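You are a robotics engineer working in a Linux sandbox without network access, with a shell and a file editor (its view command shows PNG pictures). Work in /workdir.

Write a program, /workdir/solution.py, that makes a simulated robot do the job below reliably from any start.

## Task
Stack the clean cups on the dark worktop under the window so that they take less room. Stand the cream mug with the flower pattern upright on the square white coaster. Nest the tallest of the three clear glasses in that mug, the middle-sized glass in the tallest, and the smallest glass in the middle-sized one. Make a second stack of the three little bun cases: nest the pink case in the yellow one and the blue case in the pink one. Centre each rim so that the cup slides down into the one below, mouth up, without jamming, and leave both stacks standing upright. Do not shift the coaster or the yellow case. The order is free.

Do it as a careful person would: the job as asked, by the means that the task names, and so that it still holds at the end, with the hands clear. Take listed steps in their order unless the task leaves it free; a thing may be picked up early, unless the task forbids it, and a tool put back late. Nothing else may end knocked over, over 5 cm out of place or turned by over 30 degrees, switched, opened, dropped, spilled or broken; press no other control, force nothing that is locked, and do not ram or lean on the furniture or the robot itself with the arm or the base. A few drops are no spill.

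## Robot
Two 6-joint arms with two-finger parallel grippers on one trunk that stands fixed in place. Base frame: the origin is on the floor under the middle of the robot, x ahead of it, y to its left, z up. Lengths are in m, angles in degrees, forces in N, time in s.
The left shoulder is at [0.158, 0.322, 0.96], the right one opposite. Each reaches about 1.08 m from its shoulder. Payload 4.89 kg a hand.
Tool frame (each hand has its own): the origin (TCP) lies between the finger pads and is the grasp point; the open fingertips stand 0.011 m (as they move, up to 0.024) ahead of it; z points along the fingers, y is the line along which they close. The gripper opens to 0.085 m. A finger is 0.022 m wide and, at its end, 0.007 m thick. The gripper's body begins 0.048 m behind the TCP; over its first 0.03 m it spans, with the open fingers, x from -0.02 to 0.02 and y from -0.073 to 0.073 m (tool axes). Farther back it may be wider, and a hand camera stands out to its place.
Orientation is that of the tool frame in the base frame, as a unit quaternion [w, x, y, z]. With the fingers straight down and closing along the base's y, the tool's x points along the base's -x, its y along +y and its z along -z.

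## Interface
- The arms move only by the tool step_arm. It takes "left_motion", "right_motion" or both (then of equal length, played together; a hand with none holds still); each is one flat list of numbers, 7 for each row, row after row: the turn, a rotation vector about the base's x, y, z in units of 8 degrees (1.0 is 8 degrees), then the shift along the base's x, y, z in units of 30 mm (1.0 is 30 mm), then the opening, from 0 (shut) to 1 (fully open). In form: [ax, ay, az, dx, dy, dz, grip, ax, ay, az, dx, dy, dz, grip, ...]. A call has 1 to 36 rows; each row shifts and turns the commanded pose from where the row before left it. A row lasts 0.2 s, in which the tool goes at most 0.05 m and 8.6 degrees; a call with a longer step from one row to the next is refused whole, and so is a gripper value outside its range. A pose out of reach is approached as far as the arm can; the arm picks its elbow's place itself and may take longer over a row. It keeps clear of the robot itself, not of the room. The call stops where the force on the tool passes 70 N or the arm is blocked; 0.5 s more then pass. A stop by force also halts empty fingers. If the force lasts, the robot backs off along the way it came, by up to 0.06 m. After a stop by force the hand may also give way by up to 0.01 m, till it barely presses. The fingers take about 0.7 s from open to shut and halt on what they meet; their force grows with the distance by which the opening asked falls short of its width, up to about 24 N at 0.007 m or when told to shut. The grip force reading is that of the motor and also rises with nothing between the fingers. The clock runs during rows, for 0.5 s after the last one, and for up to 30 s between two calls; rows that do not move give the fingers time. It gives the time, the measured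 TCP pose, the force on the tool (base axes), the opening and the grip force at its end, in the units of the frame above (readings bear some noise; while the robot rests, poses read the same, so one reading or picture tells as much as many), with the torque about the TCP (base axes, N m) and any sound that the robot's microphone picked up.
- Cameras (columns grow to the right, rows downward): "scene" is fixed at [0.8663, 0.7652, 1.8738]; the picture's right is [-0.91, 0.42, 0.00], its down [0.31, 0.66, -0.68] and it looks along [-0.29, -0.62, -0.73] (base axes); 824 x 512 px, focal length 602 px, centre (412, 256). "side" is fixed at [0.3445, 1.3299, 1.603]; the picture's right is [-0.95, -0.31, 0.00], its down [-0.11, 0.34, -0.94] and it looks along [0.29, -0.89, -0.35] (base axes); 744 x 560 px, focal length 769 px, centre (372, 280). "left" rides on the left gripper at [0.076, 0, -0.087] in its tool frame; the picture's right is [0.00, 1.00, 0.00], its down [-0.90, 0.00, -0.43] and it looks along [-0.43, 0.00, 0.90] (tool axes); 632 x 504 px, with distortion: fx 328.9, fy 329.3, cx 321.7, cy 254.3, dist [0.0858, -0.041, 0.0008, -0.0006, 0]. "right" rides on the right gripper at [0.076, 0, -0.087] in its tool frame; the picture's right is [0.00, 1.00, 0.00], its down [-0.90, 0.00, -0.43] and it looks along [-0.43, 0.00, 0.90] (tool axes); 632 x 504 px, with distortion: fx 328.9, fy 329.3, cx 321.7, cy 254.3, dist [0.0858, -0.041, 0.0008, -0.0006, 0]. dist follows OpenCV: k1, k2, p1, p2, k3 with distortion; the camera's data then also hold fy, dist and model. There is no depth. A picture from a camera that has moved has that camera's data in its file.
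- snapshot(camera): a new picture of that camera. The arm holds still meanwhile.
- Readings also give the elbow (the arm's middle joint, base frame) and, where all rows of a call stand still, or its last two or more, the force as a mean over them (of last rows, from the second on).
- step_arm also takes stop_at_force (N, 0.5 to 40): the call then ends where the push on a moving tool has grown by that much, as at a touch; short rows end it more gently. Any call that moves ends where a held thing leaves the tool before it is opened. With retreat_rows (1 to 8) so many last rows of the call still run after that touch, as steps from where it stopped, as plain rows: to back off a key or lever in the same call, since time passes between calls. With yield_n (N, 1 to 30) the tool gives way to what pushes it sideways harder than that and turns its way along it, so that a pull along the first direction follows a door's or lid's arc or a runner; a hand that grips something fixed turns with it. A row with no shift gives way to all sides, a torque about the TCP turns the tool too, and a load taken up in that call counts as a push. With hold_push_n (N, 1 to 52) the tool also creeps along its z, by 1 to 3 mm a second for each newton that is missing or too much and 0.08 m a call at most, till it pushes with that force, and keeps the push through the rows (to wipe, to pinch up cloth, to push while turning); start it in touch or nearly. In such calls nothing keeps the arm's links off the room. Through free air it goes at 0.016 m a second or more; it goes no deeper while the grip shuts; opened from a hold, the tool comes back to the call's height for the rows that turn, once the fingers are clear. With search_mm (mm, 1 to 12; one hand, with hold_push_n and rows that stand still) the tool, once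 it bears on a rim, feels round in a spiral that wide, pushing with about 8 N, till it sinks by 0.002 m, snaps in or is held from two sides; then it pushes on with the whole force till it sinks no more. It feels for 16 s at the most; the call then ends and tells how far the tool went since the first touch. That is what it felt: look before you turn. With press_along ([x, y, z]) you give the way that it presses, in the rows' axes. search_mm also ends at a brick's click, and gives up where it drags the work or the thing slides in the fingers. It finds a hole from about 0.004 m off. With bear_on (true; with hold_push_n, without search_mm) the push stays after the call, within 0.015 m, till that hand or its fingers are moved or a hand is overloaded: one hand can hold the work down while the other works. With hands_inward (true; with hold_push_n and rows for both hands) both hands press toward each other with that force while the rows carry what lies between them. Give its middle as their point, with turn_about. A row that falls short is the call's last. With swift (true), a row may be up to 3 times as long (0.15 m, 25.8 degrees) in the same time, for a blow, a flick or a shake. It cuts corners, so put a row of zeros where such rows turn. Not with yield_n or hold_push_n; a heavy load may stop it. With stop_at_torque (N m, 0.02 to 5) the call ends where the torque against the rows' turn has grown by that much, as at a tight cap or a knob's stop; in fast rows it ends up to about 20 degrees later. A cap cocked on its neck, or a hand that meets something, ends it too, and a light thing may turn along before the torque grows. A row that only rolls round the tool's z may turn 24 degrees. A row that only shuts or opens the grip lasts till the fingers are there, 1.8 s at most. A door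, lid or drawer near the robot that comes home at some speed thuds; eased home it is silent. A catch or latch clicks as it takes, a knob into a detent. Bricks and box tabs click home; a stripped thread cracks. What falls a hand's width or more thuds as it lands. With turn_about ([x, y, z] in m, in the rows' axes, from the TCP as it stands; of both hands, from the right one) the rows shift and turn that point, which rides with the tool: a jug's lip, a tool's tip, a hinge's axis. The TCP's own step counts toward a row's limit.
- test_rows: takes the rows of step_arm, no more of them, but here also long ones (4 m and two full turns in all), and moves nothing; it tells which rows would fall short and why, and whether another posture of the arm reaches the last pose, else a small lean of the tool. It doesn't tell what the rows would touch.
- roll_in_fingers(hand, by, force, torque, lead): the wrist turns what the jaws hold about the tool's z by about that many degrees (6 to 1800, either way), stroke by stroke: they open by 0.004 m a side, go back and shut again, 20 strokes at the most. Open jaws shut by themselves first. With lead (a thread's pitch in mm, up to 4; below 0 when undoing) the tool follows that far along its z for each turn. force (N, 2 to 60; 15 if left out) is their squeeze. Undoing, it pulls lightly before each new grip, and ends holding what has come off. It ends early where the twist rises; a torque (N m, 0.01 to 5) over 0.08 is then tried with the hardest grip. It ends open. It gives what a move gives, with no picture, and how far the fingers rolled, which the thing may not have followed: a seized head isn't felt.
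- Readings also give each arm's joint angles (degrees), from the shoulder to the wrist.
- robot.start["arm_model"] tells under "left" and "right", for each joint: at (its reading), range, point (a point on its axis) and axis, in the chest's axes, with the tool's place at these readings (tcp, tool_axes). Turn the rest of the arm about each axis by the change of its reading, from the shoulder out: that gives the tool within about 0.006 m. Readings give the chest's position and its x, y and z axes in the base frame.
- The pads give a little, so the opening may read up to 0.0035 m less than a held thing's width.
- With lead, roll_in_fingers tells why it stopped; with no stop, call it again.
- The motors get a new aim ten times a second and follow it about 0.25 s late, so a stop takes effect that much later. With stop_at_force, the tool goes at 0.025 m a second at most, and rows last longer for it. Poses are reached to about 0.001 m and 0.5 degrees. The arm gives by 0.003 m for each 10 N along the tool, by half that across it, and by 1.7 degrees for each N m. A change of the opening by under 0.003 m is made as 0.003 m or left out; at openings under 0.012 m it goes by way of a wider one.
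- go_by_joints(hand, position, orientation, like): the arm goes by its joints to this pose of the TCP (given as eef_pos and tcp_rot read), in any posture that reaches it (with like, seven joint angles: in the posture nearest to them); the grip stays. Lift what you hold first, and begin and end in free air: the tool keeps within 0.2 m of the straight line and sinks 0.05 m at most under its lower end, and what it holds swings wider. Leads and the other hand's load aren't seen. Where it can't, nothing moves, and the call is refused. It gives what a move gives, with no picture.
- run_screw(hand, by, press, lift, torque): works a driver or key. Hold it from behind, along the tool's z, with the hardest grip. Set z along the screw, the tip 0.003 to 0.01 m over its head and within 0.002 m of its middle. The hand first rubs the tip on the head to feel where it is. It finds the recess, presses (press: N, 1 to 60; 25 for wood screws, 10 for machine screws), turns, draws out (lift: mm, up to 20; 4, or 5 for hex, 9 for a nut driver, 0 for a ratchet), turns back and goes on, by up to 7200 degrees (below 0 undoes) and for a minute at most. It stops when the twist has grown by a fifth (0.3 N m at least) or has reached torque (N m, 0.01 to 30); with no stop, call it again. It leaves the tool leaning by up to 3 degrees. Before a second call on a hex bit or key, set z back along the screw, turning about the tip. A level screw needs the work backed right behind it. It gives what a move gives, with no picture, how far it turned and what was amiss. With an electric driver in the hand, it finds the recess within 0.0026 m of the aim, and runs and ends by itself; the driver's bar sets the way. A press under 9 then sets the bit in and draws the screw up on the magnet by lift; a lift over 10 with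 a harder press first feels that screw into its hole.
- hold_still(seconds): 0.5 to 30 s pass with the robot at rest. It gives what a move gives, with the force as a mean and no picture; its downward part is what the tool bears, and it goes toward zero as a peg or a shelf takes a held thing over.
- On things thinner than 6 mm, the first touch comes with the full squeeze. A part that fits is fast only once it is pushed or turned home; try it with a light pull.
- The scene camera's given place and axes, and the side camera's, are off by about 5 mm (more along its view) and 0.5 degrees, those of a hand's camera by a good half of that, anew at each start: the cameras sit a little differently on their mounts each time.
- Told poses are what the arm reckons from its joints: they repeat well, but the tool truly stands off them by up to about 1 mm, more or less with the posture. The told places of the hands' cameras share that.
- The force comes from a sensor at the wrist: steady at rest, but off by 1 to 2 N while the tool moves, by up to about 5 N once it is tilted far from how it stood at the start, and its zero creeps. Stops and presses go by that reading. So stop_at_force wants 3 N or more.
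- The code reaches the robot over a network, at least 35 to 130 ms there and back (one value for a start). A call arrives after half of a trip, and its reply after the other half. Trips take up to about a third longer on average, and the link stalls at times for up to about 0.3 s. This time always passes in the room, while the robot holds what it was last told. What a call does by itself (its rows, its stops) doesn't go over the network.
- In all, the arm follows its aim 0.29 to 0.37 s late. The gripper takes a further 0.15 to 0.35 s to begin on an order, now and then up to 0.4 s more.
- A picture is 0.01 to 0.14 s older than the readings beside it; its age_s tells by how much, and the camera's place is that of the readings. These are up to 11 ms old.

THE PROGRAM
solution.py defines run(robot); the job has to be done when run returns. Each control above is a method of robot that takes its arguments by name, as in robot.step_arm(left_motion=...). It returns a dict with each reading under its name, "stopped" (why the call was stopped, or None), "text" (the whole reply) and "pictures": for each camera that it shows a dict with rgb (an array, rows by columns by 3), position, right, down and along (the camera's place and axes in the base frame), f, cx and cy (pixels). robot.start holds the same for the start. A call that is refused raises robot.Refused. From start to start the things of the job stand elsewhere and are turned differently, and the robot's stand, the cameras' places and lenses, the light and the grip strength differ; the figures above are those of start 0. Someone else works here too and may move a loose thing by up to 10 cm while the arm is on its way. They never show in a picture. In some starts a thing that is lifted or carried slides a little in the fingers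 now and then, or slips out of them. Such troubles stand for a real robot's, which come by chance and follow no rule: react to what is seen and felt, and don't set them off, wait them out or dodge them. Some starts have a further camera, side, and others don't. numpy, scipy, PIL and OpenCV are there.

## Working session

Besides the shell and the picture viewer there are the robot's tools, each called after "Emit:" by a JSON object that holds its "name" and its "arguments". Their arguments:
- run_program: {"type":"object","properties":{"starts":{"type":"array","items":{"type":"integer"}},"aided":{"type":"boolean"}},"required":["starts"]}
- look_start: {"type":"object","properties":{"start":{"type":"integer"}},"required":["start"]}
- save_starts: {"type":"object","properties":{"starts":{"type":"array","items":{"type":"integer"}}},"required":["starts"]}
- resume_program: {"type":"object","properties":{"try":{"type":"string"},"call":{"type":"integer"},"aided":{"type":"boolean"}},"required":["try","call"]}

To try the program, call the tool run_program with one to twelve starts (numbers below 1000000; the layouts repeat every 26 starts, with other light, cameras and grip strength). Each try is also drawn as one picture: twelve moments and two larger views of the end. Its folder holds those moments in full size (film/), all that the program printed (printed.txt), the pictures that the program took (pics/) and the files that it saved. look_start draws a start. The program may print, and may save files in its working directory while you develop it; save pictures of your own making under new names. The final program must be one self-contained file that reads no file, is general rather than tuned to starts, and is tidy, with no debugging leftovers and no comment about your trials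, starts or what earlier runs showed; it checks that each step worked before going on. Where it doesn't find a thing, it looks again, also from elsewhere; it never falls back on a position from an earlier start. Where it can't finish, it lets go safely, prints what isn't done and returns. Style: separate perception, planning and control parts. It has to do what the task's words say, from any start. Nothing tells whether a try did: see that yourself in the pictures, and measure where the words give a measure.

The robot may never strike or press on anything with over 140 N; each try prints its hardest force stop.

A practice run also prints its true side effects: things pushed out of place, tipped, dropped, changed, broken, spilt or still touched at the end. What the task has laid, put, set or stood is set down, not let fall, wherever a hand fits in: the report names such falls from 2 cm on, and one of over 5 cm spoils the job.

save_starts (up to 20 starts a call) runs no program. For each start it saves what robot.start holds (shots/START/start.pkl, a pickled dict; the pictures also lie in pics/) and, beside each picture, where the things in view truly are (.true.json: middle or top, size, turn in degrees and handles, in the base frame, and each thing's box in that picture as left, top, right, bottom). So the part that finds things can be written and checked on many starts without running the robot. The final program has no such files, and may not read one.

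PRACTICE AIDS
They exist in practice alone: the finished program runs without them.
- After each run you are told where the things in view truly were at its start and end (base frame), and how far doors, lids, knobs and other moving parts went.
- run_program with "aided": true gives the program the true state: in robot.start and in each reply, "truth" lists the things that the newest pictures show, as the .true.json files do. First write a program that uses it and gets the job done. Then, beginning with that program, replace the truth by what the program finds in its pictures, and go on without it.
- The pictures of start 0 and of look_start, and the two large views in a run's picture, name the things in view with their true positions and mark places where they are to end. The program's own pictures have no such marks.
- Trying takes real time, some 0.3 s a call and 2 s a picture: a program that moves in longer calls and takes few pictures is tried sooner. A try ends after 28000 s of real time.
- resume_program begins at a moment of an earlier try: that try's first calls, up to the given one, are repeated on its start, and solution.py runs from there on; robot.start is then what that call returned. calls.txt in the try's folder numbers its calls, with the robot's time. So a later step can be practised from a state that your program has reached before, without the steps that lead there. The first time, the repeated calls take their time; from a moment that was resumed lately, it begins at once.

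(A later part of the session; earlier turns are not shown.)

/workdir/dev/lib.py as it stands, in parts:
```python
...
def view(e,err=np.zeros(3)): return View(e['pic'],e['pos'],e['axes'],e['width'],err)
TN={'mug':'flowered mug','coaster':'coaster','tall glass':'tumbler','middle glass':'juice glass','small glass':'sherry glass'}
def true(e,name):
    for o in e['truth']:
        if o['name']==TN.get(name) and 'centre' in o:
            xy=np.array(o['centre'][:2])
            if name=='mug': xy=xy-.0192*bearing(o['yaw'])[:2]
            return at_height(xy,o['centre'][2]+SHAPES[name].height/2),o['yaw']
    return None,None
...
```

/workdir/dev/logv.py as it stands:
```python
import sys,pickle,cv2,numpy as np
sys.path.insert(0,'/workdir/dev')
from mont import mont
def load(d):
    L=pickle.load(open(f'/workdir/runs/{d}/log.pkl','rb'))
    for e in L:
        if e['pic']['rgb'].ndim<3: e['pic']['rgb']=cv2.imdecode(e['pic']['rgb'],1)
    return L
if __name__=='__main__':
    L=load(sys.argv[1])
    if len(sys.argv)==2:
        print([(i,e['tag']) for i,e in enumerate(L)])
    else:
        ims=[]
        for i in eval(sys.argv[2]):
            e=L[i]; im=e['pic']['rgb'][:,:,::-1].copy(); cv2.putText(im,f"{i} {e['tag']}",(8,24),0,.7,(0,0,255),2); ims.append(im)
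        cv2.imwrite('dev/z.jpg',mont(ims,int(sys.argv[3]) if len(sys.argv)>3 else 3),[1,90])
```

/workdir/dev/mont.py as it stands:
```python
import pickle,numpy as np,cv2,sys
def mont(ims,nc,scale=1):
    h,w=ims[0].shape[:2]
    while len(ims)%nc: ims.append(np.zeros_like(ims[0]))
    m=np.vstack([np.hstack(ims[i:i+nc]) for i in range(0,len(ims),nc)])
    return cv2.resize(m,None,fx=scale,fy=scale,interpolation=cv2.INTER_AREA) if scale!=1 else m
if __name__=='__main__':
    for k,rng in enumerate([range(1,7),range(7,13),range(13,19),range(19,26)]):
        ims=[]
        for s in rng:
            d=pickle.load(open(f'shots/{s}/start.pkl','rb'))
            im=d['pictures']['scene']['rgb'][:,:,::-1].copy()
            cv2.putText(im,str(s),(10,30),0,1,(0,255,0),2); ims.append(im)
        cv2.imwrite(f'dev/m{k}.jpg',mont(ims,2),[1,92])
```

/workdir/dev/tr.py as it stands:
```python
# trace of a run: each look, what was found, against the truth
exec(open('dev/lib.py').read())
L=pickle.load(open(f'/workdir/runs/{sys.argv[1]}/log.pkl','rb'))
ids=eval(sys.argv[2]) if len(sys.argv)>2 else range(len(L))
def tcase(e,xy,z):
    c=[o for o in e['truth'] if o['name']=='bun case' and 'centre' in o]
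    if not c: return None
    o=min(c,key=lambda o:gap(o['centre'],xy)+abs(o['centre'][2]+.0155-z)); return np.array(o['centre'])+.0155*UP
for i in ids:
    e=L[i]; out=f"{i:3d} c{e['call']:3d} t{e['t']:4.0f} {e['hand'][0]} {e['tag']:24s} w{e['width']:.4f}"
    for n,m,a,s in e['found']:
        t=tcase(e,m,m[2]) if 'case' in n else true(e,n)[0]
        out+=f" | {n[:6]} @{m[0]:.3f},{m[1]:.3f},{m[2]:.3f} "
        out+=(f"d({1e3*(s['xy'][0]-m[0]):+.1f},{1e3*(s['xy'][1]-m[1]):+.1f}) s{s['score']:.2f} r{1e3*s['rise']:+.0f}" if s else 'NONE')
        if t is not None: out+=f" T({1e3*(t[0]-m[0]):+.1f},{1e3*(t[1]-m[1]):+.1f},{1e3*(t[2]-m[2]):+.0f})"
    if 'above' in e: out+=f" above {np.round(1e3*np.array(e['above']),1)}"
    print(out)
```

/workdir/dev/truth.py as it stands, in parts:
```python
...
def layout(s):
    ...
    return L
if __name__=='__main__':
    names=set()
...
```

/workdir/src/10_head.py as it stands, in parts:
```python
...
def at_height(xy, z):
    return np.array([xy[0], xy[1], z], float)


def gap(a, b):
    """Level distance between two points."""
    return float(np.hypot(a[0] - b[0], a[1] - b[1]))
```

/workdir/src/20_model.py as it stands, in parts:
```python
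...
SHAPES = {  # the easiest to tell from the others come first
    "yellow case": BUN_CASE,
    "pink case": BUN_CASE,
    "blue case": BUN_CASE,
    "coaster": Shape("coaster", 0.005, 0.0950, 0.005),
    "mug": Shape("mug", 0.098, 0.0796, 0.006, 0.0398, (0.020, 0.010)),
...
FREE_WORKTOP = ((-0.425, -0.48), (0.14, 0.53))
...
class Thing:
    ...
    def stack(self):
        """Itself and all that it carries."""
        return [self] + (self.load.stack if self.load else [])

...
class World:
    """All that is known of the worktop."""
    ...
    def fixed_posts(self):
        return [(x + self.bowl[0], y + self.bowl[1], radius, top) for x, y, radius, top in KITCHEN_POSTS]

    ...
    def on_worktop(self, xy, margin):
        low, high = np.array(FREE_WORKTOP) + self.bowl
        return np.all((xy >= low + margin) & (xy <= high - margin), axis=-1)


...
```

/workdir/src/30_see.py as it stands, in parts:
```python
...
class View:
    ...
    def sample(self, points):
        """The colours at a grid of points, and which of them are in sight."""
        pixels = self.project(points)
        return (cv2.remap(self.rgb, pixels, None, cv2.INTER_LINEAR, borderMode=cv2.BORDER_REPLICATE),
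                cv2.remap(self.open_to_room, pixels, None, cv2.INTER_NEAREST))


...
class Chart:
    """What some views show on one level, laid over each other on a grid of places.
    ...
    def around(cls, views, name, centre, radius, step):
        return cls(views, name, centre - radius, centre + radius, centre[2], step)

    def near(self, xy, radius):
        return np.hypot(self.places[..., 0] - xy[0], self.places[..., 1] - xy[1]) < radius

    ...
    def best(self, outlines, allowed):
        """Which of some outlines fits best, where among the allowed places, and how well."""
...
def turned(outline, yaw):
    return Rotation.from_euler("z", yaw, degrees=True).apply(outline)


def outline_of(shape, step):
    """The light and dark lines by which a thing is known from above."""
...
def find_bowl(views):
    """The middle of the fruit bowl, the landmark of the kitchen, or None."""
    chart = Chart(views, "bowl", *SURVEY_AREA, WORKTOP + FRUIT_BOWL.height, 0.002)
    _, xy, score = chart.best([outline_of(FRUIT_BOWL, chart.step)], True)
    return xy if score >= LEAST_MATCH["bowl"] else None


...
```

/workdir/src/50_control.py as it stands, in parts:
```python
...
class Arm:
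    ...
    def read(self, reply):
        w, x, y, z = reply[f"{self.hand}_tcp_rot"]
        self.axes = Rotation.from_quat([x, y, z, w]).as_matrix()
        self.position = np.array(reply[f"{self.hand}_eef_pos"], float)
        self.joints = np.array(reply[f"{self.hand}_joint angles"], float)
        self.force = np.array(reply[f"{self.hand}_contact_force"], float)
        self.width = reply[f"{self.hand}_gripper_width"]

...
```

```bash
cd /workdir && python - <<'E'
exec(open('dev/lib.py').read())
for r in ['006_start8','006_start0','006_start15','006_start20','006_start2','006_start4']:
    L=pickle.load(open(f'runs/{r}/log.pkl','rb')); print(r)
    for i,e in enumerate(L):
        if e['tag'].startswith(('lift','deliver','let_go')):
            n=e['tag'].split(':')[1]
            o=[o for o in e['truth'] if o['name']==TN.get(n) and 'centre' in o]
            t=true(e,n)[0]
            f=e['found'][0]
            print(' ',i,e['tag'],'F',np.round(e['force'],1),'w',e['width'],'tilt',o and o[0].get('tilt'), 'dz',None if t is None else round(1e3*(t[2]-f[1][2]),1),'rise',f[3] and round(1e3*f[3]['rise'],1),f[3] and round(f[3]['score'],2))
E
python dev/logv.py 006_start8 "[44,45,46,48]" 2; sed -n 120,132p runs/006_start8/calls.txt | cut -c1-300
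```

```text
006_start8
  10 lift:small glass F [-0.3  0.3 -0.8] w 0.0496 tilt 0 dz 0.1 rise 0.0 0.59
  11 deliver:small glass F [-0.8  0.1 -0.3] w 0.0496 tilt 0 dz -0.5 rise 0.0 0.62
  17 lift:middle glass F [-0.6 -0.1 -2.5] w 0.0548 tilt 1 dz 0.2 rise 0.0 0.69
  18 deliver:middle glass F [-0.6  0.4 -1.7] w 0.0548 tilt 1 dz -0.1 rise -1.3 0.68
  24 lift:tall glass F [-0.6  1.7 -4.4] w 0.0664 tilt 0 dz -0.0 rise 1.2 0.64
  25 deliver:tall glass F [-1.8  0.8 -4. ] w 0.0664 tilt 0 dz -0.3 rise 1.2 0.5
  31 lift:pink case F [ 3.4  3.9 -1.4] w 0.0527 tilt [] dz None rise 2.5 0.43
  32 deliver:pink case F [ 3.1  4.  -0.8] w 0.0527 tilt [] dz None rise 3.8 0.45
  38 lift:blue case F [ 3.3  3.2 -1.4] w 0.0525 tilt [] dz None rise 6.2 0.39
  39 deliver:blue case F [ 2.9  4.3 -1.3] w 0.0525 tilt [] dz None rise 3.8 0.39
  45 lift:mug F [0.  1.  1.5] w 0.0792 tilt 0 dz -14.1 rise -11.0 0.36
  46 deliver:mug F [-1.1  0.9 -6.8] w 0.0792 tilt 1 dz -13.7 rise None None
  47 let_go_safely:mug F [-1.1  0.9 -6.8] w 0.0792 tilt 1 dz -13.7 rise None None
006_start0
  10 lift:small glass F [ 1.3 -0.2 -2.8] w 0.0491 tilt 0 dz 0.3 rise 0.0 0.64
  11 deliver:small glass F [ 1.5 -0.6 -2.6] w 0.0491 tilt 0 dz -0.0 rise 0.0 0.61
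  17 lift:middle glass F [ 1.5 -0.8 -4.5] w 0.0543 tilt 0 dz -0.8 rise -2.7 0.7
  18 deliver:middle glass F [ 1.5 -0.8 -4.7] w 0.0543 tilt 0 dz -1.0 rise -2.7 0.7
  24 lift:tall glass F [ 1.6 -0.2 -6.3] w 0.0676 tilt 0 dz -0.3 rise 1.2 0.6
  25 deliver:tall glass F [ 1.4 -0.1 -5.7] w 0.0676 tilt 0 dz -0.3 rise 1.2 0.6
  31 lift:pink case F [-1.8  0.8  1.4] w 0.0528 tilt [] dz None rise 0.0 0.39
  32 deliver:pink case F [-1.4  1.2  1.4] w 0.0528 tilt [] dz None rise 1.3 0.43
  47 lift:blue case F [-2.5 -0.2  1.6] w 0.0525 tilt [] dz None rise 9.7 0.35
  48 deliver:blue case F [-2.2  1.4  1.4] w 0.0525 tilt [] dz None rise 8.5 0.35
  54 lift:mug F [ 2.   0.1 -9.9] w 0.0796 tilt 0 dz -1.0 rise -2.4 0.71
  55 deliver:mug F [ 2.3 -1.  -9.4] w 0.0796 tilt 0 dz -0.8 rise -2.4 0.6
006_start15
  10 lift:small glass F [ 0.6  0.2 -2.2] w 0.0487 tilt 0 dz 0.1 rise 1.3 0.51
  11 deliver:small glass F [ 1.4 -0.8 -1.4] w 0.0487 tilt 1 dz 1.3 rise -1.3 0.56
  17 lift:middle glass F [-1.1  3.2 -3.4] w 0.0557 tilt 0 dz 0.6 rise -1.4 0.65
  18 deliver:middle glass F [-0.5  2.6 -2.8] w 0.0557 tilt 1 dz 0.1 rise -1.4 0.67
  24 lift:tall glass F [-0.7  3.6 -4.7] w 0.0673 tilt 0 dz 0.5 rise 2.5 0.68
  25 deliver:tall glass F [-1.2  3.7 -4.3] w 0.0673 tilt 1 dz 0.3 rise 2.5 0.63
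  31 lift:pink case F [ 0.2 -0.5 -0.5] w 0.0525 tilt [] dz None rise 0.0 0.43
  32 deliver:pink case F [ 0.1 -0.3 -0.4] w 0.0525 tilt [] dz None rise 0.0 0.47
  38 lift:blue case F [ 0.7 -0.2 -0.7] w 0.0528 tilt [] dz None rise 0.0 0.42
  39 deliver:blue case F [ 0.2 -0.1 -0.5] w 0.0528 tilt [] dz None rise 0.0 0.48
  45 lift:mug F [-0.9  3.7 -7.7] w 0.078 tilt 0 dz -0.1 rise -1.2 0.47
  46 deliver:mug F [-0.7  4.1 -7.3] w 0.078 tilt 0 dz 0.4 rise -1.2 0.42
006_start20
  10 lift:small glass F [-0.2  0.6 -2.7] w 0.0488 tilt 0 dz -0.1 rise -2.6 0.53
  11 deliver:small glass F [ 0.1  0.3 -1.7] w 0.0485 tilt 4 dz -0.7 rise -2.6 0.55
  17 lift:middle glass F [ 0.4  0.9 -3.6] w 0.0553 tilt 0 dz -0.3 rise -1.3 0.73
  18 deliver:middle glass F [ 0.1  0.9 -3.9] w 0.0553 tilt 0 dz 0.0 rise -1.3 0.73
  19 let_go_safely:middle glass F [-0.3  0.3 -2.4] w 0.0553 tilt 0 dz 0.8 rise -1.3 0.66
  30 lift:middle glass F [ 0.2  0.8 -4.1] w 0.0557 tilt 0 dz 0.2 rise -1.3 0.7
  31 deliver:middle glass F [ 0.1 -0.1 -3.5] w 0.0553 tilt 1 dz 0.3 rise 2.6 0.65
  37 lift:tall glass F [-0.7 -0.3 -3.9] w 0.0663 tilt 0 dz 0.3 rise 1.2 0.6
  38 deliver:tall glass F [-1.4 -1.4 -3.1] w 0.0663 tilt 1 dz 0.2 rise 0.0 0.53
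  44 lift:pink case F [-0.4  0.2 -1.3] w 0.0528 tilt [] dz None rise 1.3 0.73
  45 deliver:pink case F [ 0.4  0.3 -0.3] w 0.0528 tilt [] dz None rise 1.3 0.71
  51 lift:blue case F [-0.3  0.5 -0.9] w 0.0524 tilt [] dz None rise 1.3 0.45
  52 deliver:blue case F [-0.7  1.  -0.4] w 0.0524 tilt [] dz None rise 6.1 0.36
  58 lift:mug F [-1.4 -0.9 -6.5] w 0.0796 tilt 0 dz 0.1 rise -7.4 0.39
  59 deliver:mug F [-2.  -1.1 -6.1] w 0.0796 tilt 0 dz -0.7 rise 1.1 0.36
006_start2
  10 lift:small glass F [ 0.5 -0.4 -2.8] w 0.0496 tilt 0 dz -0.4 rise 0.0 0.65
  11 deliver:small glass F [ 0.9 -0.3 -2.6] w 0.0496 tilt 1 dz 0.2 rise -2.6 0.56
  17 lift:middle glass F [ 0.4 -0.2 -4.5] w 0.0556 tilt 0 dz -0.1 rise -1.3 0.76
  18 deliver:middle glass F [ 0.5  0.4 -4.2] w 0.0556 tilt 0 dz 0.3 rise -1.3 0.76
  24 lift:tall glass F [ 0.8 -0.1 -6.1] w 0.0676 tilt 0 dz 0.2 rise 1.2 0.62
  25 let_go_safely:tall glass F [ 0.8  0.4 -1. ] w 0.0592 tilt 0 dz -62.2 rise None None
  36 lift:tall glass F [-0.8  1.  -4.8] w 0.0676 tilt 0 dz 0.7 rise 2.3 0.7
  37 deliver:tall glass F [-1.9  1.  -4.8] w 0.0676 tilt 0 dz -0.0 rise 2.3 0.68
  43 lift:pink case F [ 0.3  0.6 -0.2] w 0.0524 tilt [] dz None rise 0.0 0.74
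  44 deliver:pink case F [ 0.1  0.6 -0.9] w 0.0524 tilt [] dz None rise 0.0 0.75
  50 lift:blue case F [-1.1  1.7  0. ] w 0.0508 tilt [] dz None rise 1.2 0.44
  51 deliver:blue case F [-0.1  1.  -0.1] w 0.0512 tilt [] dz None rise 1.2 0.44
  57 lift:mug F [-1.1  0.3 -8.9] w 0.0784 tilt 0 dz -0.5 rise -2.2 0.57
  58 deliver:mug F [-0.5  1.  -8.2] w 0.0784 tilt 1 dz 0.2 rise -2.2 0.65
006_start4
  16 lift:middle glass F [ 0.  -0.1  0.9] w 0.0544 tilt 0 dz -0.2 rise 0.0 0.64
  17 deliver:middle glass F [-0.2 -0.4  1.4] w 0.0544 tilt 2 dz 0.6 rise -1.3 0.56
  23 lift:tall glass F [ 0.3  0.1 -0.8] w 0.0673 tilt 0 dz 0.3 rise 1.2 0.54
  24 deliver:tall glass F [ 0.1  0.  -0.6] w 0.0673 tilt 0 dz 0.3 rise -2.5 0.51
  30 lift:pink case F [-0.6  0.5 -0.2] w 0.0529 tilt [] dz None rise 2.5 0.48
  31 deliver:pink case F [-0.1 -0.1  0.4] w 0.0529 tilt [] dz None rise 3.7 0.5
  37 lift:blue case F [-0.9  0.1  0. ] w 0.0529 tilt [] dz None rise 1.2 0.43
  38 deliver:blue case F [-0.1 -0.1 -0.1] w 0.0529 tilt [] dz None rise 2.5 0.45
  44 lift:mug F [-1.2 -0.2 -5.2] w 0.0792 tilt 0 dz -0.8 rise -3.4 0.51
  45 deliver:mug F [ 0.  -0.2 -3.9] w 0.0792 tilt 1 dz -0.3 rise -2.3 0.57
120 208.5 s step_arm
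121 208.6 s snapshot
122 210.7 s step_arm
123 212.3 s step_arm
124 212.4 s snapshot
125 216.5 s step_arm
126 216.6 s snapshot
127 216.8 s snapshot
128 219.2 s step_arm
129 221.0 s step_arm
130 222.2 s step_arm
131 222.3 s snapshot
132 227.4 s step_arm
```

View /workdir/dev/z.jpg

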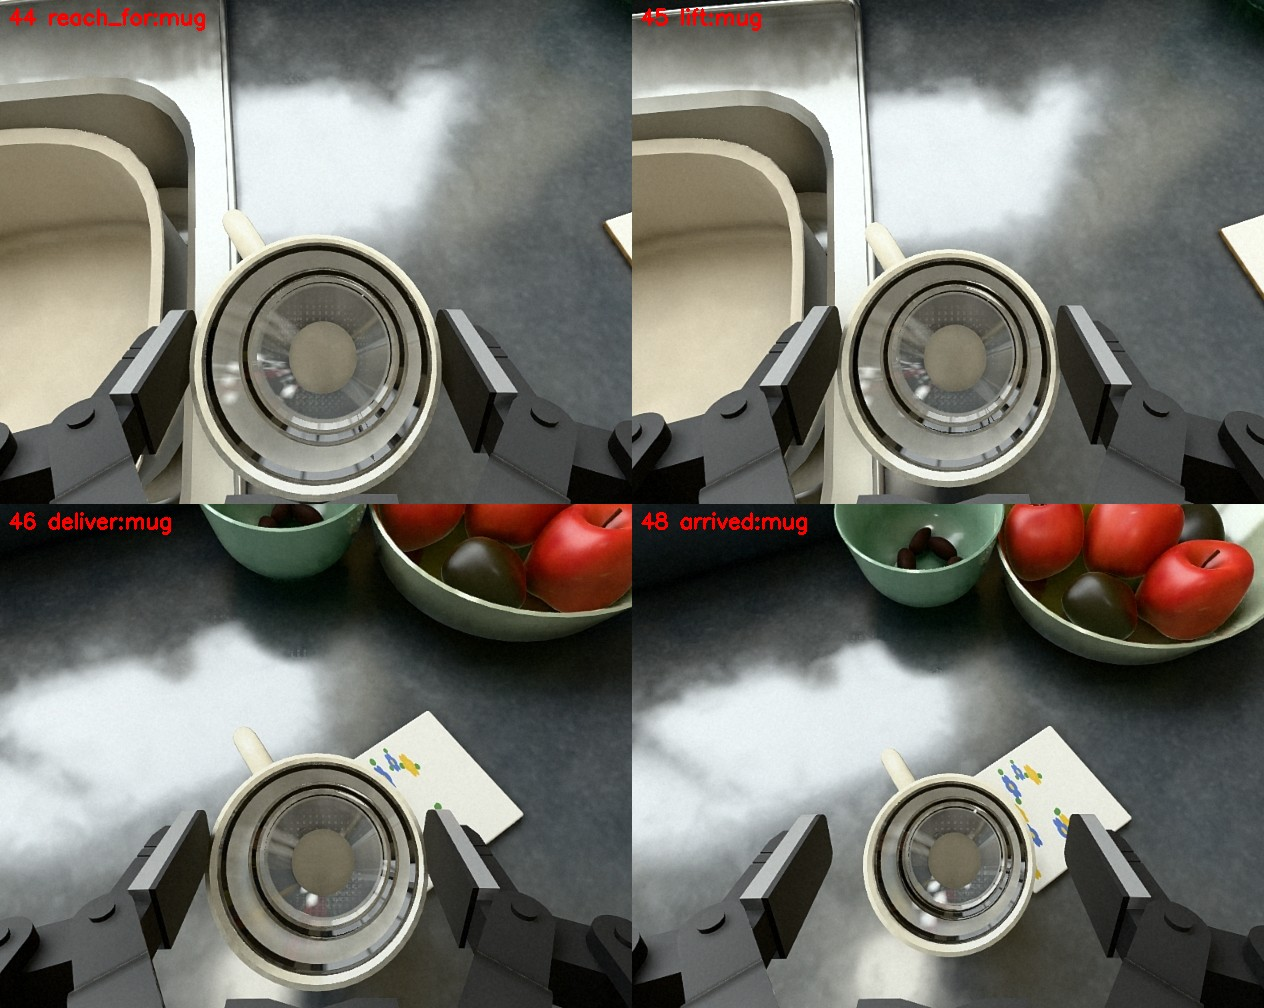

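```bash
cd /workdir && python dev/tr.py 006_start2 "range(19,40)"; echo; python dev/tr.py 006_start20 "range(6,33)"; echo; python dev/tr.py 006_start4 "range(0,14)"; python - <<'E'
exec(open('/workdir/dev/lib.py').read())
L=pickle.load(open('/workdir/runs/006_start4/log.pkl','rb'))
print(L[12]['belief'],L[12]['bowl'])
E
```

```text
 19 c 54 t  94 l arrived:middle glass     w0.0696 | middle @0.745,0.089,0.999 d(-0.0,-0.4) s0.73 r+4 T(-0.7,+0.9,+0)
 20 c 56 t  97 l transfer:tall glass      w0.0852 | mug @0.866,0.215,1.008 d(-0.4,+0.1) s0.86 r+2 T(-1.1,+1.2,+0)
 21 c 58 t  99 l reach_for:tall glass     w0.0852 | tall g @0.745,0.089,1.010 d(+0.5,-0.1) s0.83 r+2 T(+0.3,+0.9,+0)
 22 c 60 t 101 l reach_for:tall glass     w0.0824 | tall g @0.745,0.089,1.010 d(+0.3,-0.4) s0.74 r+1 T(-0.2,+1.0,+0)
 23 c 62 t 103 l reach_for:tall glass     w0.0824 | tall g @0.745,0.089,1.010 d(-0.1,+0.3) s0.69 r+1 T(-0.5,+1.3,+0)
 24 c 65 t 106 l lift:tall glass          w0.0676 | tall g @0.746,0.090,1.022 d(-0.3,-0.6) s0.62 r+1 T(-0.6,+0.2,+0)
 25 c 67 t 108 l let_go_safely:tall glass w0.0592 | tall g @0.806,0.151,1.072 NONE T(+1.2,-16.4,-62)
 26 c 71 t 114 l survey:                  w0.0848
 27 c 73 t 116 l survey:                  w0.0848
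 28 c 75 t 119 l survey:                  w0.0848
 29 c 78 t 125 r survey:                  w0.0852
 30 c 80 t 128 r survey:                  w0.0852
 31 c 82 t 130 r survey:                  w0.0852
 32 c 84 t 137 r transfer:tall glass      w0.0852 | mug @0.867,0.215,1.008 d(-1.8,+2.9) s0.74 r+0 T(-1.2,+1.2,+0)
 33 c 86 t 139 r reach_for:tall glass     w0.0852 | tall g @0.807,0.134,1.010 d(-1.3,+2.6) s0.89 r+2 T(-0.4,+1.4,+0)
 34 c 88 t 141 r reach_for:tall glass     w0.0824 | tall g @0.806,0.136,1.010 d(-0.3,+0.1) s0.91 r+1 T(+0.9,-1.1,+0)
 35 c 90 t 143 r reach_for:tall glass     w0.0824 | tall g @0.806,0.136,1.010 d(+0.0,-0.0) s0.84 r+1 T(+1.3,-1.2,+0)
 36 c 93 t 146 r lift:tall glass          w0.0676 | tall g @0.806,0.136,1.021 d(+0.2,+0.4) s0.70 r+2 T(+1.1,-0.8,+1)
 37 c 95 t 149 r deliver:tall glass       w0.0676 | tall g @0.865,0.219,1.121 d(+0.0,-0.1) s0.68 r+2 T(+1.3,-0.8,-0) above [-0.5]
 38 c101 t 160 r arrived:tall glass       w0.0820 | tall g @0.865,0.218,1.016 d(+0.9,-0.4) s0.88 r+3 T(+1.2,-2.1,+0)
 39 c103 t 166 r transfer:pink case       w0.0848 | yellow @0.760,-0.279,0.941 d(+0.3,+1.7) s0.84 r+2 T(+0.4,+1.8,+0)

  6 c 15 t  33 r transfer:small glass     w0.0851 | middle @0.958,-0.032,0.990 d(+0.0,+0.6) s0.77 r+4 T(-0.0,+0.2,+0)
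  7 c 17 t  35 r reach_for:small glass    w0.0851 | small  @0.884,-0.207,0.980 d(+0.9,-0.4) s0.78 r-2 T(-0.2,-0.7,+0)
  8 c 19 t  37 r reach_for:small glass    w0.0644 | small  @0.885,-0.208,0.980 d(-0.1,-0.1) s0.71 r-1 T(-1.2,-0.3,+0)
  9 c 21 t  39 r reach_for:small glass    w0.0644 | small  @0.885,-0.208,0.980 d(+0.2,+0.4) s0.72 r-1 T(-1.0,-0.2,+0)
 10 c 24 t  43 r lift:small glass         w0.0488 | small  @0.885,-0.207,0.992 d(+0.6,+0.3) s0.53 r-3 T(-0.8,-0.9,-0)
 11 c 26 t  47 r deliver:small glass      w0.0485 | small  @0.959,-0.031,1.073 d(-3.9,-2.4) s0.55 r-3 T(-2.5,-3.5,-1) above [1.]
 12 c 44 t  78 r arrived:small glass      w0.0640 | small  @0.958,-0.032,0.989 d(+2.2,-2.2) s0.37 r+4 T(-0.1,-0.4,+1)
 13 c 46 t  80 r transfer:middle glass    w0.0851 | tall g @0.858,-0.022,1.010 d(-0.1,+0.9) s0.67 r+2 T(-0.1,+0.5,+0)
 14 c 48 t  82 r reach_for:middle glass   w0.0851 | middle @0.958,-0.032,0.990 d(+0.5,+0.7) s0.74 r+2 T(-0.1,-0.4,+0)
 15 c 50 t  84 r reach_for:middle glass   w0.0699 | middle @0.959,-0.031,0.990 d(+0.9,+0.5) s0.76 r-2 T(-0.6,-1.1,+0)
 16 c 52 t  86 r reach_for:middle glass   w0.0699 | middle @0.960,-0.030,0.990 d(+0.1,-0.1) s0.80 r-1 T(-1.5,-1.5,+0)
 17 c 55 t  90 r lift:middle glass        w0.0553 | middle @0.959,-0.031,1.002 d(-0.1,-0.0) s0.73 r-1 T(-1.4,-1.5,-0)
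 18 c 57 t  93 r deliver:middle glass     w0.0553 | middle @0.859,-0.021,1.103 d(-0.5,-0.2) s0.73 r-1 T(-1.5,-1.7,+0) above [-3.8]
 19 c 61 t 101 r let_go_safely:middle glass w0.0553 | middle @0.858,-0.022,1.013 d(+0.5,-0.2) s0.66 r-1 T(-1.1,-1.2,+1) above [0.4]
 20 c 69 t 119 r survey:                  w0.0851
 21 c 71 t 122 r survey:                  w0.0851
 22 c 73 t 124 r survey:                  w0.0851
 23 c 76 t 131 l survey:                  w0.0851
 24 c 78 t 133 l survey:                  w0.0851
 25 c 80 t 136 l survey:                  w0.0851
 26 c 83 t 148 r transfer:middle glass    w0.0851 | tall g @0.873,0.035,1.010 d(-0.5,+0.9) s0.86 r+2 T(-0.2,+0.4,+0)
 27 c 85 t 151 r reach_for:middle glass   w0.0851 | middle @0.960,-0.031,0.990 d(-0.8,+0.7) s0.74 r-2 T(-2.0,-1.3,+0)
 28 c 87 t 153 r reach_for:middle glass   w0.0699 | middle @0.959,-0.030,0.990 d(-0.2,-0.2) s0.75 r-2 T(-1.2,-2.0,+0)
 29 c 89 t 155 r reach_for:middle glass   w0.0699 | middle @0.959,-0.030,0.990 d(+0.1,-0.2) s0.76 r-1 T(-1.0,-1.8,+0)
 30 c 92 t 159 r lift:middle glass        w0.0557 | middle @0.959,-0.030,1.002 d(+0.5,+0.1) s0.70 r-1 T(-0.1,-0.7,+0)
 31 c 94 t 162 r deliver:middle glass     w0.0553 | middle @0.873,0.035,1.103 d(-2.0,-1.3) s0.65 r+3 T(-1.6,-1.4,+0) above [0.2]
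 32 c100 t 173 r arrived:middle glass     w0.0692 | middle @0.873,0.036,0.999 d(+4.3,+0.2) s0.85 r+2 T(+4.3,-0.6,+0)

  0 c  2 t   5 l survey:                  w0.0851
  1 c  4 t   8 l survey:                  w0.0851
  2 c  6 t  10 l survey:                  w0.0851
  3 c  9 t  21 r survey:                  w0.0851
  4 c 11 t  23 r survey:                  w0.0851
  5 c 13 t  25 r survey:                  w0.0851
  6 c 15 t  34 r survey:                  w0.0851
  7 c 17 t  36 r survey:                  w0.0851
  8 c 19 t  39 r survey:                  w0.0851
  9 c 22 t  45 l survey:                  w0.0851
 10 c 24 t  48 l survey:                  w0.0851
 11 c 26 t  50 l survey:                  w0.0851
 12 c 28 t  57 l transfer:middle glass    w0.0851 | tall g @0.864,0.216,1.010 d(+0.6,+0.1) s0.80 r+2 T(-0.4,+0.6,+0)
 13 c 30 t  61 l reach_for:middle glass   w0.0851 | middle @0.876,-0.090,0.990 d(+0.5,-0.6) s0.70 r+0 T(-0.8,+0.3,+0)
{'yellow case': (array([ 0.8398, -0.3475]), 0.9410000000000001, 0.0), 'pink case': (array([ 0.9447, -0.2456]), 0.9410000000000001, 0.0), 'blue case': (array([ 1.0279, -0.3612]), 0.9410000000000001, 0.0), 'coaster': (array([0.8206, 0.0756]), 0.915, np.float64(45.0)), 'mug': (array([1.0036, 0.1483]), 1.008, np.float64(80.0)), 'tall glass': (array([0.8644, 0.2164]), 1.01, 0.0), 'middle glass': (array([ 0.8758, -0.0903]), 0.99, 0.0), 'small glass': (None, 0.98, 0.0)} [ 1.1579 -0.1245]
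```

```bash
cd /workdir && python dev/logv.py 006_start2 "[24,25,26,27,28,32]" 3; cp dev/z.jpg dev/za.jpg; python dev/logv.py 006_start4 "[3,4,5,6,7,8]" 3
```

```text
(no output)
```

View /workdir/dev/za.jpg

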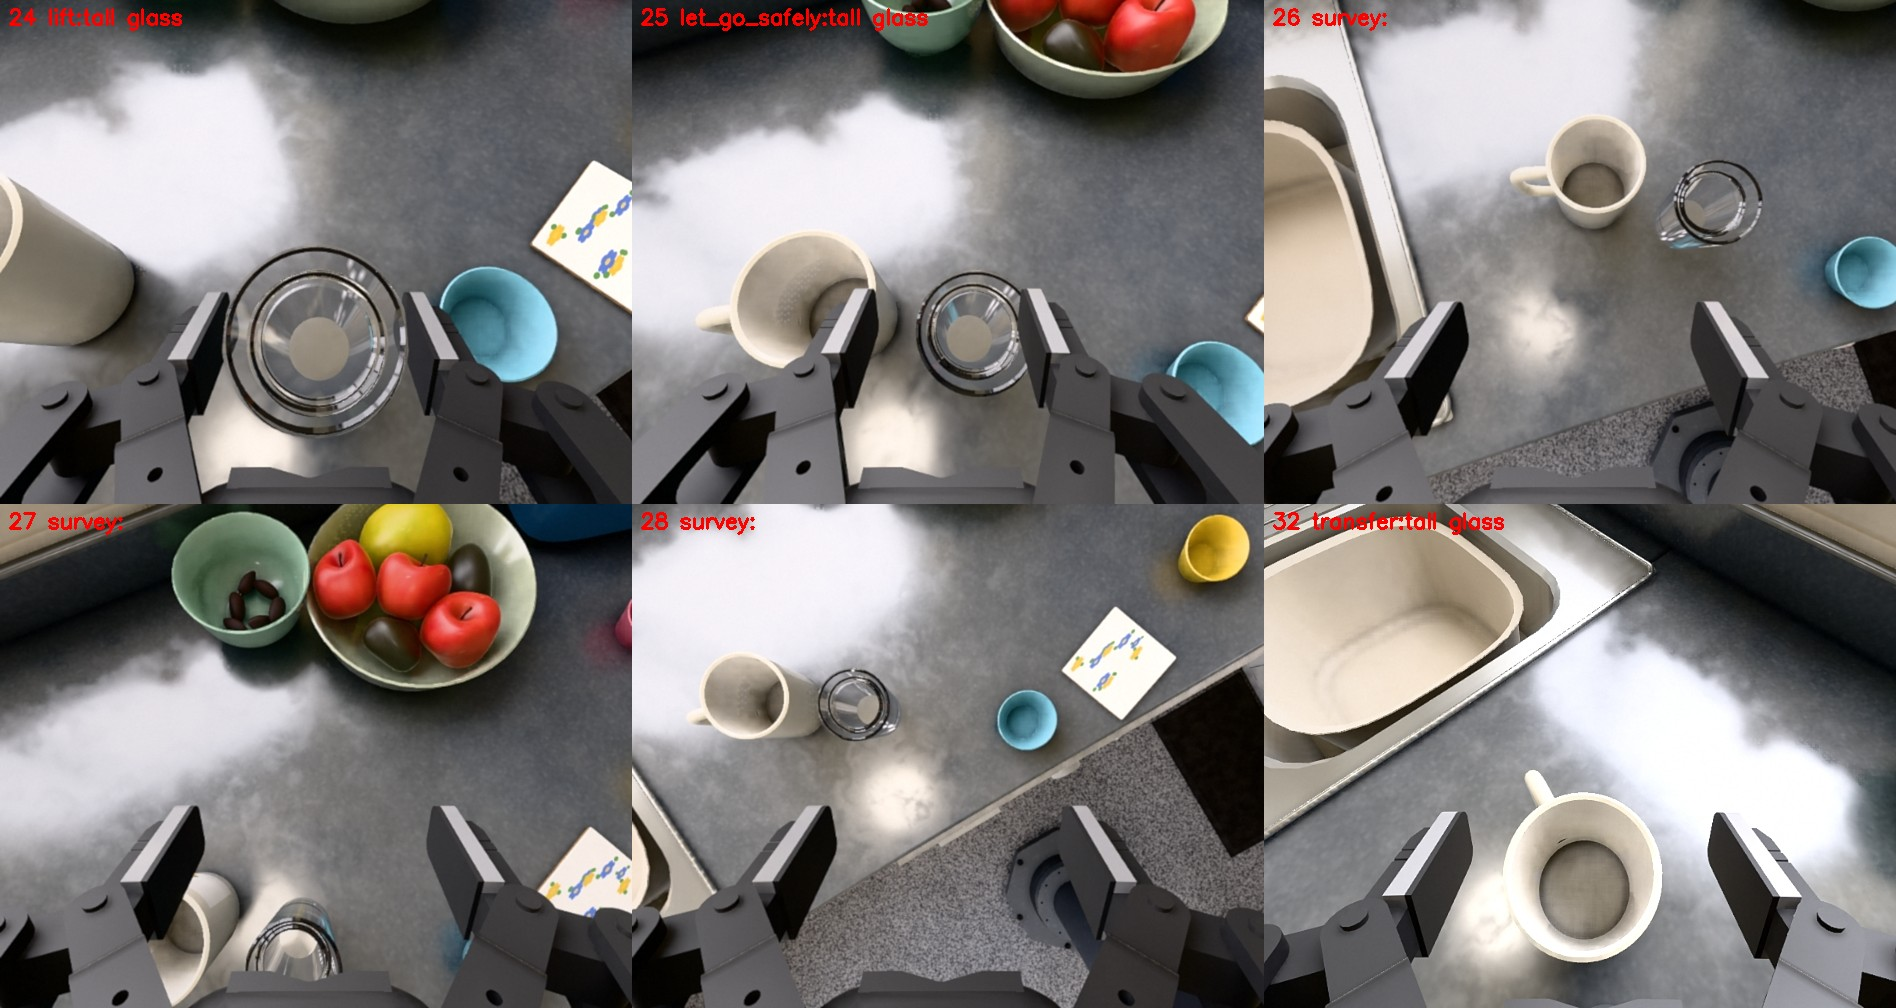

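View /workdir/dev/z.jpg

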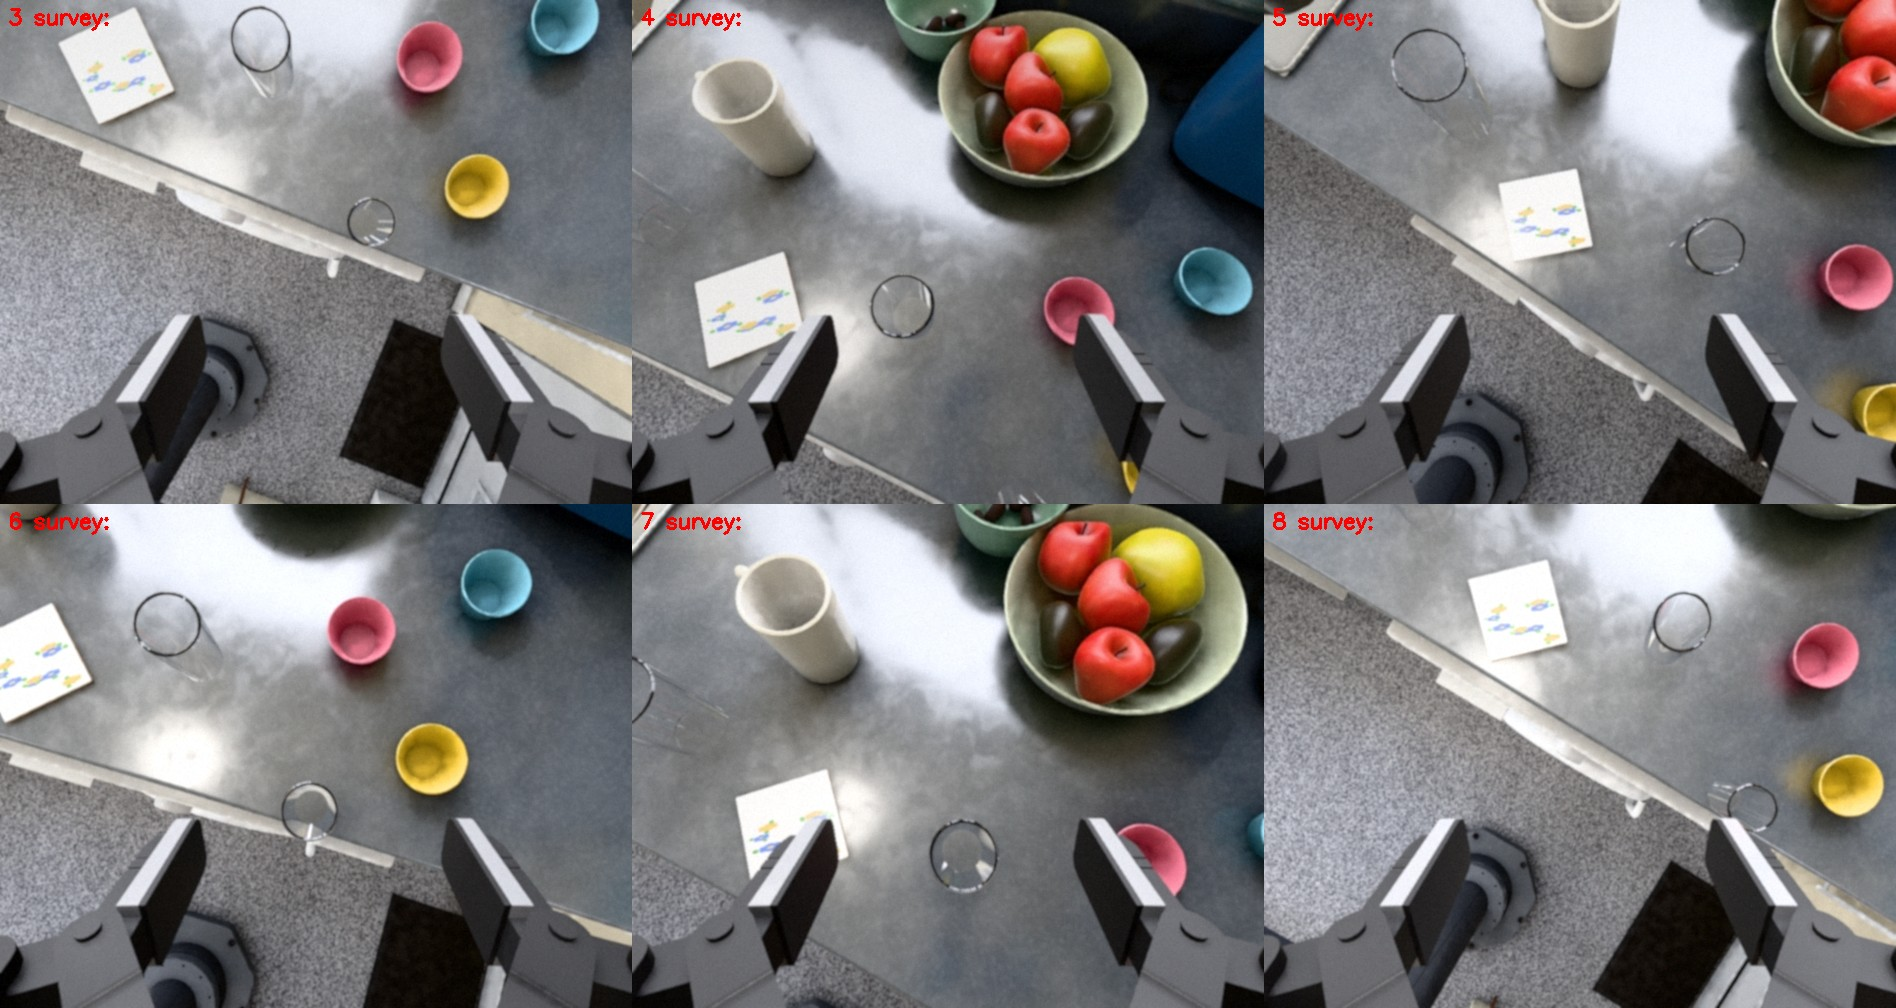

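```bash
cd /workdir && cat > dev/sv.py <<'E'
exec(open('dev/lib.py').read())
import glob
from truth import layout
NM={'mug':'mug','coaster':'coaster','tall':'tall glass','mid':'middle glass','small':'small glass','yellow':'yellow case','pink':'pink case','blue':'blue case'}
def survey_views(L,first=0):
    es=L[first:first+6]; vs=[]
    for h in('left','right'):
        err=next(e['err'] for e in L if e['hand']==h and e['err'] is not None)
        vs+=[view(e,err) for e in es if e['hand']==h]
    return vs
if __name__=='__main__':
  for r in sys.argv[1:]:
    r=r.rstrip('/').split('/')[-1]
    L=load(r); s=int(r.split('start')[1]); T={NM[k]:v for k,v in layout(s).items() if k in NM}
    vs=survey_views(L); W=World(); W.bowl=find_bowl(vs); out=f'{r:14s} bowl {W.bowl} '
    low, high = np.array(FREE_WORKTOP) + W.bowl + [[-0.05], [0.05]]
    for th in W.standing:
        ch=Chart(vs,th.name,low,high,th.level,0.00125); al=W.on_worktop(ch.places,.012)
        for x,y,rad,_ in W.fixed_posts(): al&=~ch.near((x,y),rad)
        yaws=np.arange(0.,90,3) if th.name=='coaster' else [0.]
        o=[turned(outline_of(th.shape,ch.step),y) for y in yaws]
        _,xy,sc=ch.best(o,ch.near(T[th.name],.008))
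        for n in T:
            if n==th.name or list(SHAPES).index(n)<list(SHAPES).index(th.name) and 'coaster' not in (n,th.name): al&=~ch.near(T[n],.42*(th.shape.width+SHAPES[n].width) if n!=th.name else .02)
        _,xy2,sc2=ch.best(o,al)
        out+=f'| {th.name[:3]} {sc:.2f}/{sc2:.2f} {1e3*gap(xy,T[th.name]):.0f} '
    print(out)
E
python dev/sv.py runs/006*
```

```text
006_start0     bowl [ 1.1106 -0.128 ] | yel 0.61/0.08 2 | pin 0.47/0.06 3 | blu 0.50/0.10 3 | coa 0.68/0.31 1 | mug 0.58/0.22 2 | tal 0.54/0.20 2 | mid 0.57/0.22 1 | sma 0.53/0.22 1 
006_start15    bowl [ 1.1097 -0.1198] | yel 0.60/0.08 1 | pin 0.46/0.04 1 | blu 0.39/0.07 2 | coa 0.79/0.34 2 | mug 0.65/0.21 1 | tal 0.66/0.23 0 | mid 0.64/0.20 0 | sma 0.45/0.18 2 
006_start2     bowl [ 1.0598 -0.1238] | yel 0.55/0.13 2 | pin 0.39/0.07 2 | blu 0.55/0.09 2 | coa 0.75/0.36 1 | mug 0.61/0.18 2 | tal 0.50/0.21 2 | mid 0.46/0.19 2 | sma 0.44/0.18 0 
006_start20    bowl [ 1.1576 -0.1723] | yel 0.46/0.11 1 | pin 0.48/0.13 1 | blu 0.45/0.11 1 | coa 0.30/0.22 2 | mug 0.46/0.25 1 | tal 0.68/0.38 0 | mid 0.64/0.25 0 | sma 0.59/0.26 1 
006_start4     bowl [ 1.1579 -0.1245] | yel 0.36/0.08 1 | pin 0.34/0.08 1 | blu 0.36/0.09 2 | coa 0.72/0.32 1 | mug 0.45/0.26 1 | tal 0.62/0.37 1 | mid 0.50/0.21 1 | sma 0.21/0.21 0 
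006_start8     bowl [ 1.1096 -0.128 ] | yel 0.35/0.11 3 | pin 0.44/0.06 2 | blu 0.48/0.10 2 | coa 0.64/0.30 1 | mug 0.56/0.18 2 | tal 0.46/0.16 1 | mid 0.53/0.18 1 | sma 0.57/0.20 1 
```

```bash
cd /workdir && cat > dev/q3.py <<'E'
exec(open('dev/sv.py').read().split("if __name__")[0])
ims=[]
for r,n,k in(('006_start4','small glass','small'),('006_start20','coaster','coaster')):
    L=load(r); vs=survey_views(L); xy=layout(int(r.split('start')[1]))[k]; W=World(); th=W[n]
    for V in [[v] for v in vs]+[vs]:
        ch=Chart.around(V,n,at_height(xy,th.level),.07,.00125)
        yaws=np.arange(0.,90,3) if th.name=='coaster' else [0.]
        sc=ch.best([turned(outline_of(th.shape,ch.step),y) for y in yaws],ch.near(xy,.006))[2]
        pts=np.dstack([ch.places,np.full(ch.places.shape[:2],th.level)]).astype(np.float32)
        rgb=V[0].sample(pts); a=(rgb[0]*rgb[1][...,None])[...,::-1].astype(np.uint8)
        b=cv2.cvtColor(np.clip(128+127*ch.relief,0,255).astype(np.uint8),cv2.COLOR_GRAY2BGR)
        im=cv2.resize(np.vstack([a,b]),None,fx=2.2,fy=2.2); cv2.putText(im,f'{sc:.2f}',(5,20),0,.7,(0,0,255),2); ims.append(im[:490,:245])
cv2.imwrite('dev/z.jpg',mont(ims,7))
E
python dev/q3.py
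```

```text
(no output)
```

View /workdir/dev/z.jpg

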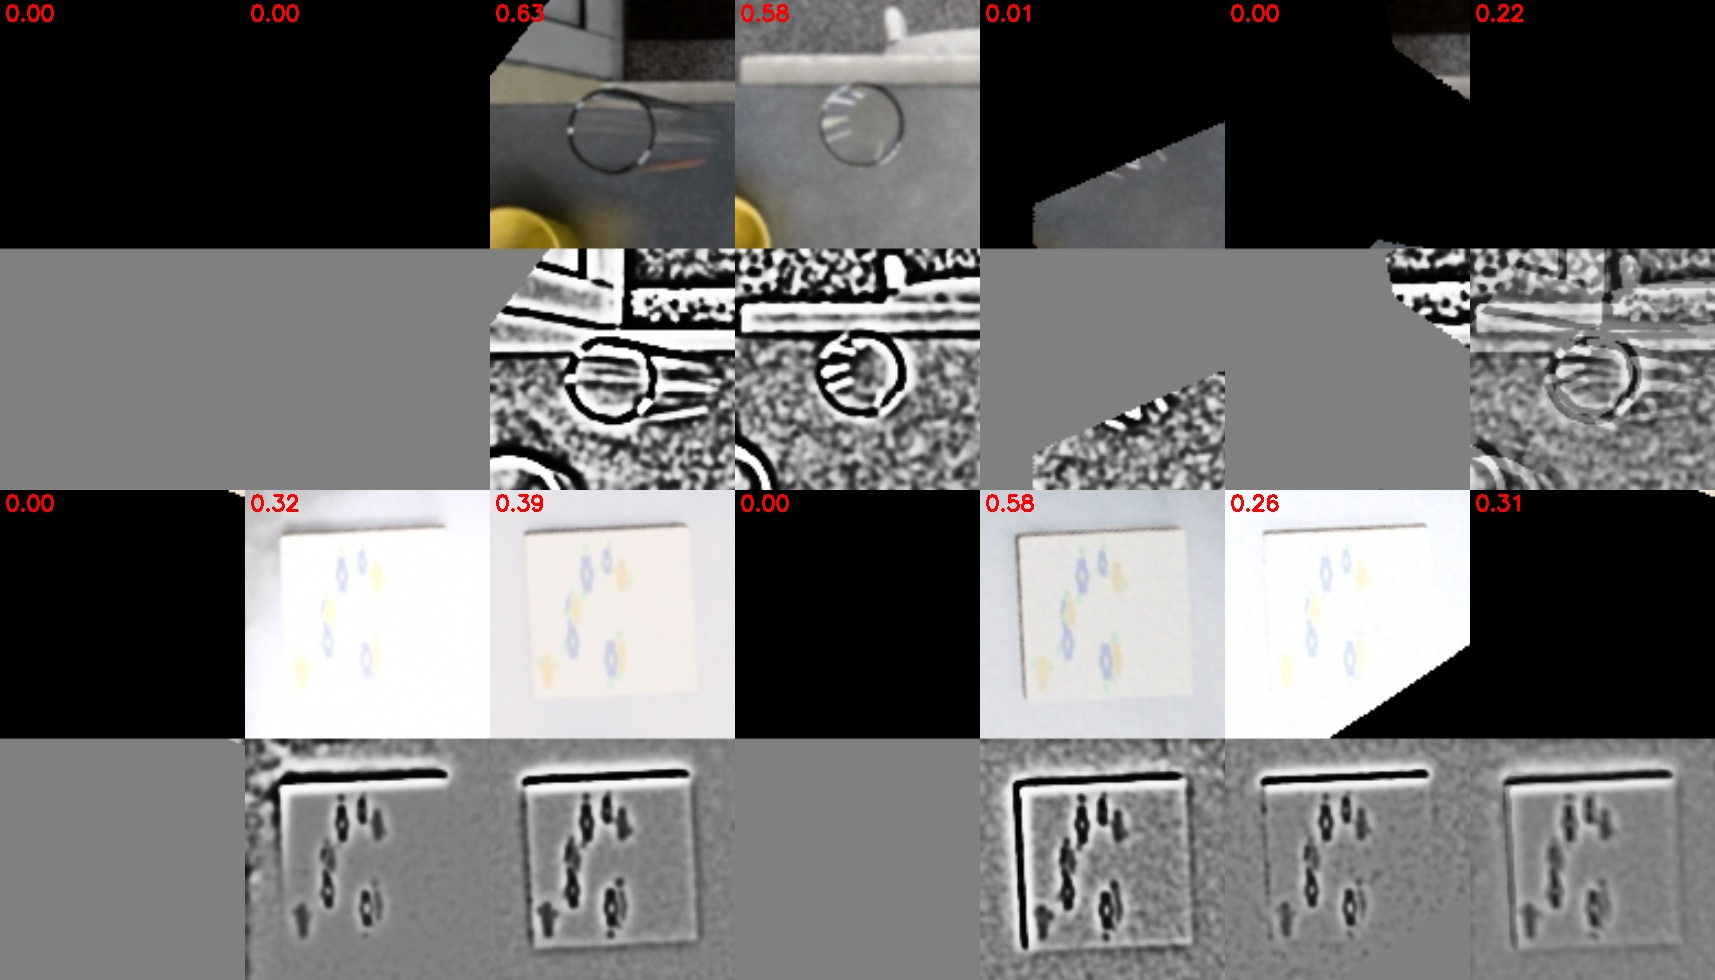

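```bash
cd /workdir && cat > dev/q4.py <<'E'
exec(open('dev/sv.py').read().split("if __name__")[0])
ims=[]
for r in ['006_start20','006_start4','006_start0','006_start8']:
    L=load(r); vs=survey_views(L); xy=layout(int(r.split('start')[1]))['coaster']; bowl=find_bowl(vs)
    low, high = np.array(FREE_WORKTOP) + bowl + [[-0.05], [0.05]]; step=.00125
    places=np.stack(np.meshgrid(np.arange(low[0], high[0], step),np.arange(low[1], high[1], step), indexing="ij"), -1)
    pts=np.dstack([places,np.full(places.shape[:2],.915)]).astype(np.float32)
    tot=0;cnt=1e-6;col=0
    for v in vs:
        rgb,seen=v.sample(pts)
        hue=(rgb[...,2]-rgb[...,0])/(rgb.max(-1)+25)
        sp=np.abs(cv2.GaussianBlur(hue,(0,0),1.5)-cv2.GaussianBlur(hue,(0,0),5))
        white=np.clip((cv2.GaussianBlur(rgb.min(-1),(0,0),5)-110)/50,0,1)
        tot=tot+seen*np.minimum(sp,.05)*white; cnt=cnt+seen; col=col+rgb*seen[...,None]
    m=cv2.GaussianBlur((tot/cnt).astype(np.float32),(0,0),.02/step)
    i=np.unravel_index(np.argmin(np.linalg.norm(places-xy,axis=-1)),m.shape)
    far=np.linalg.norm(places-xy,axis=-1)>.08
    print(r,m[i],m[far].max(),places[np.unravel_index(np.argmax(m*far),m.shape)])
    ims+=[(col/cnt[...,None])[...,::-1].astype(np.uint8),cv2.cvtColor(np.clip(m*12000,0,255).astype(np.uint8),cv2.COLOR_GRAY2BGR)]
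h=min(i.shape[0] for i in ims); w=min(i.shape[1] for i in ims)
cv2.imwrite('dev/z.jpg',cv2.resize(mont([i[:h,:w] for i in ims],2),None,fx=.7,fy=.7))
E
python dev/q4.py
```

```text
006_start20 0.009331462 0.014770543 [ 0.7251 -0.5273]
006_start4 0.018288149 0.014650577 [ 0.7241 -0.5683]
006_start0 0.01818565 0.009570421 [0.8869 0.452 ]
006_start8 0.017906593 0.014395389 [0.8871 0.452 ]
```

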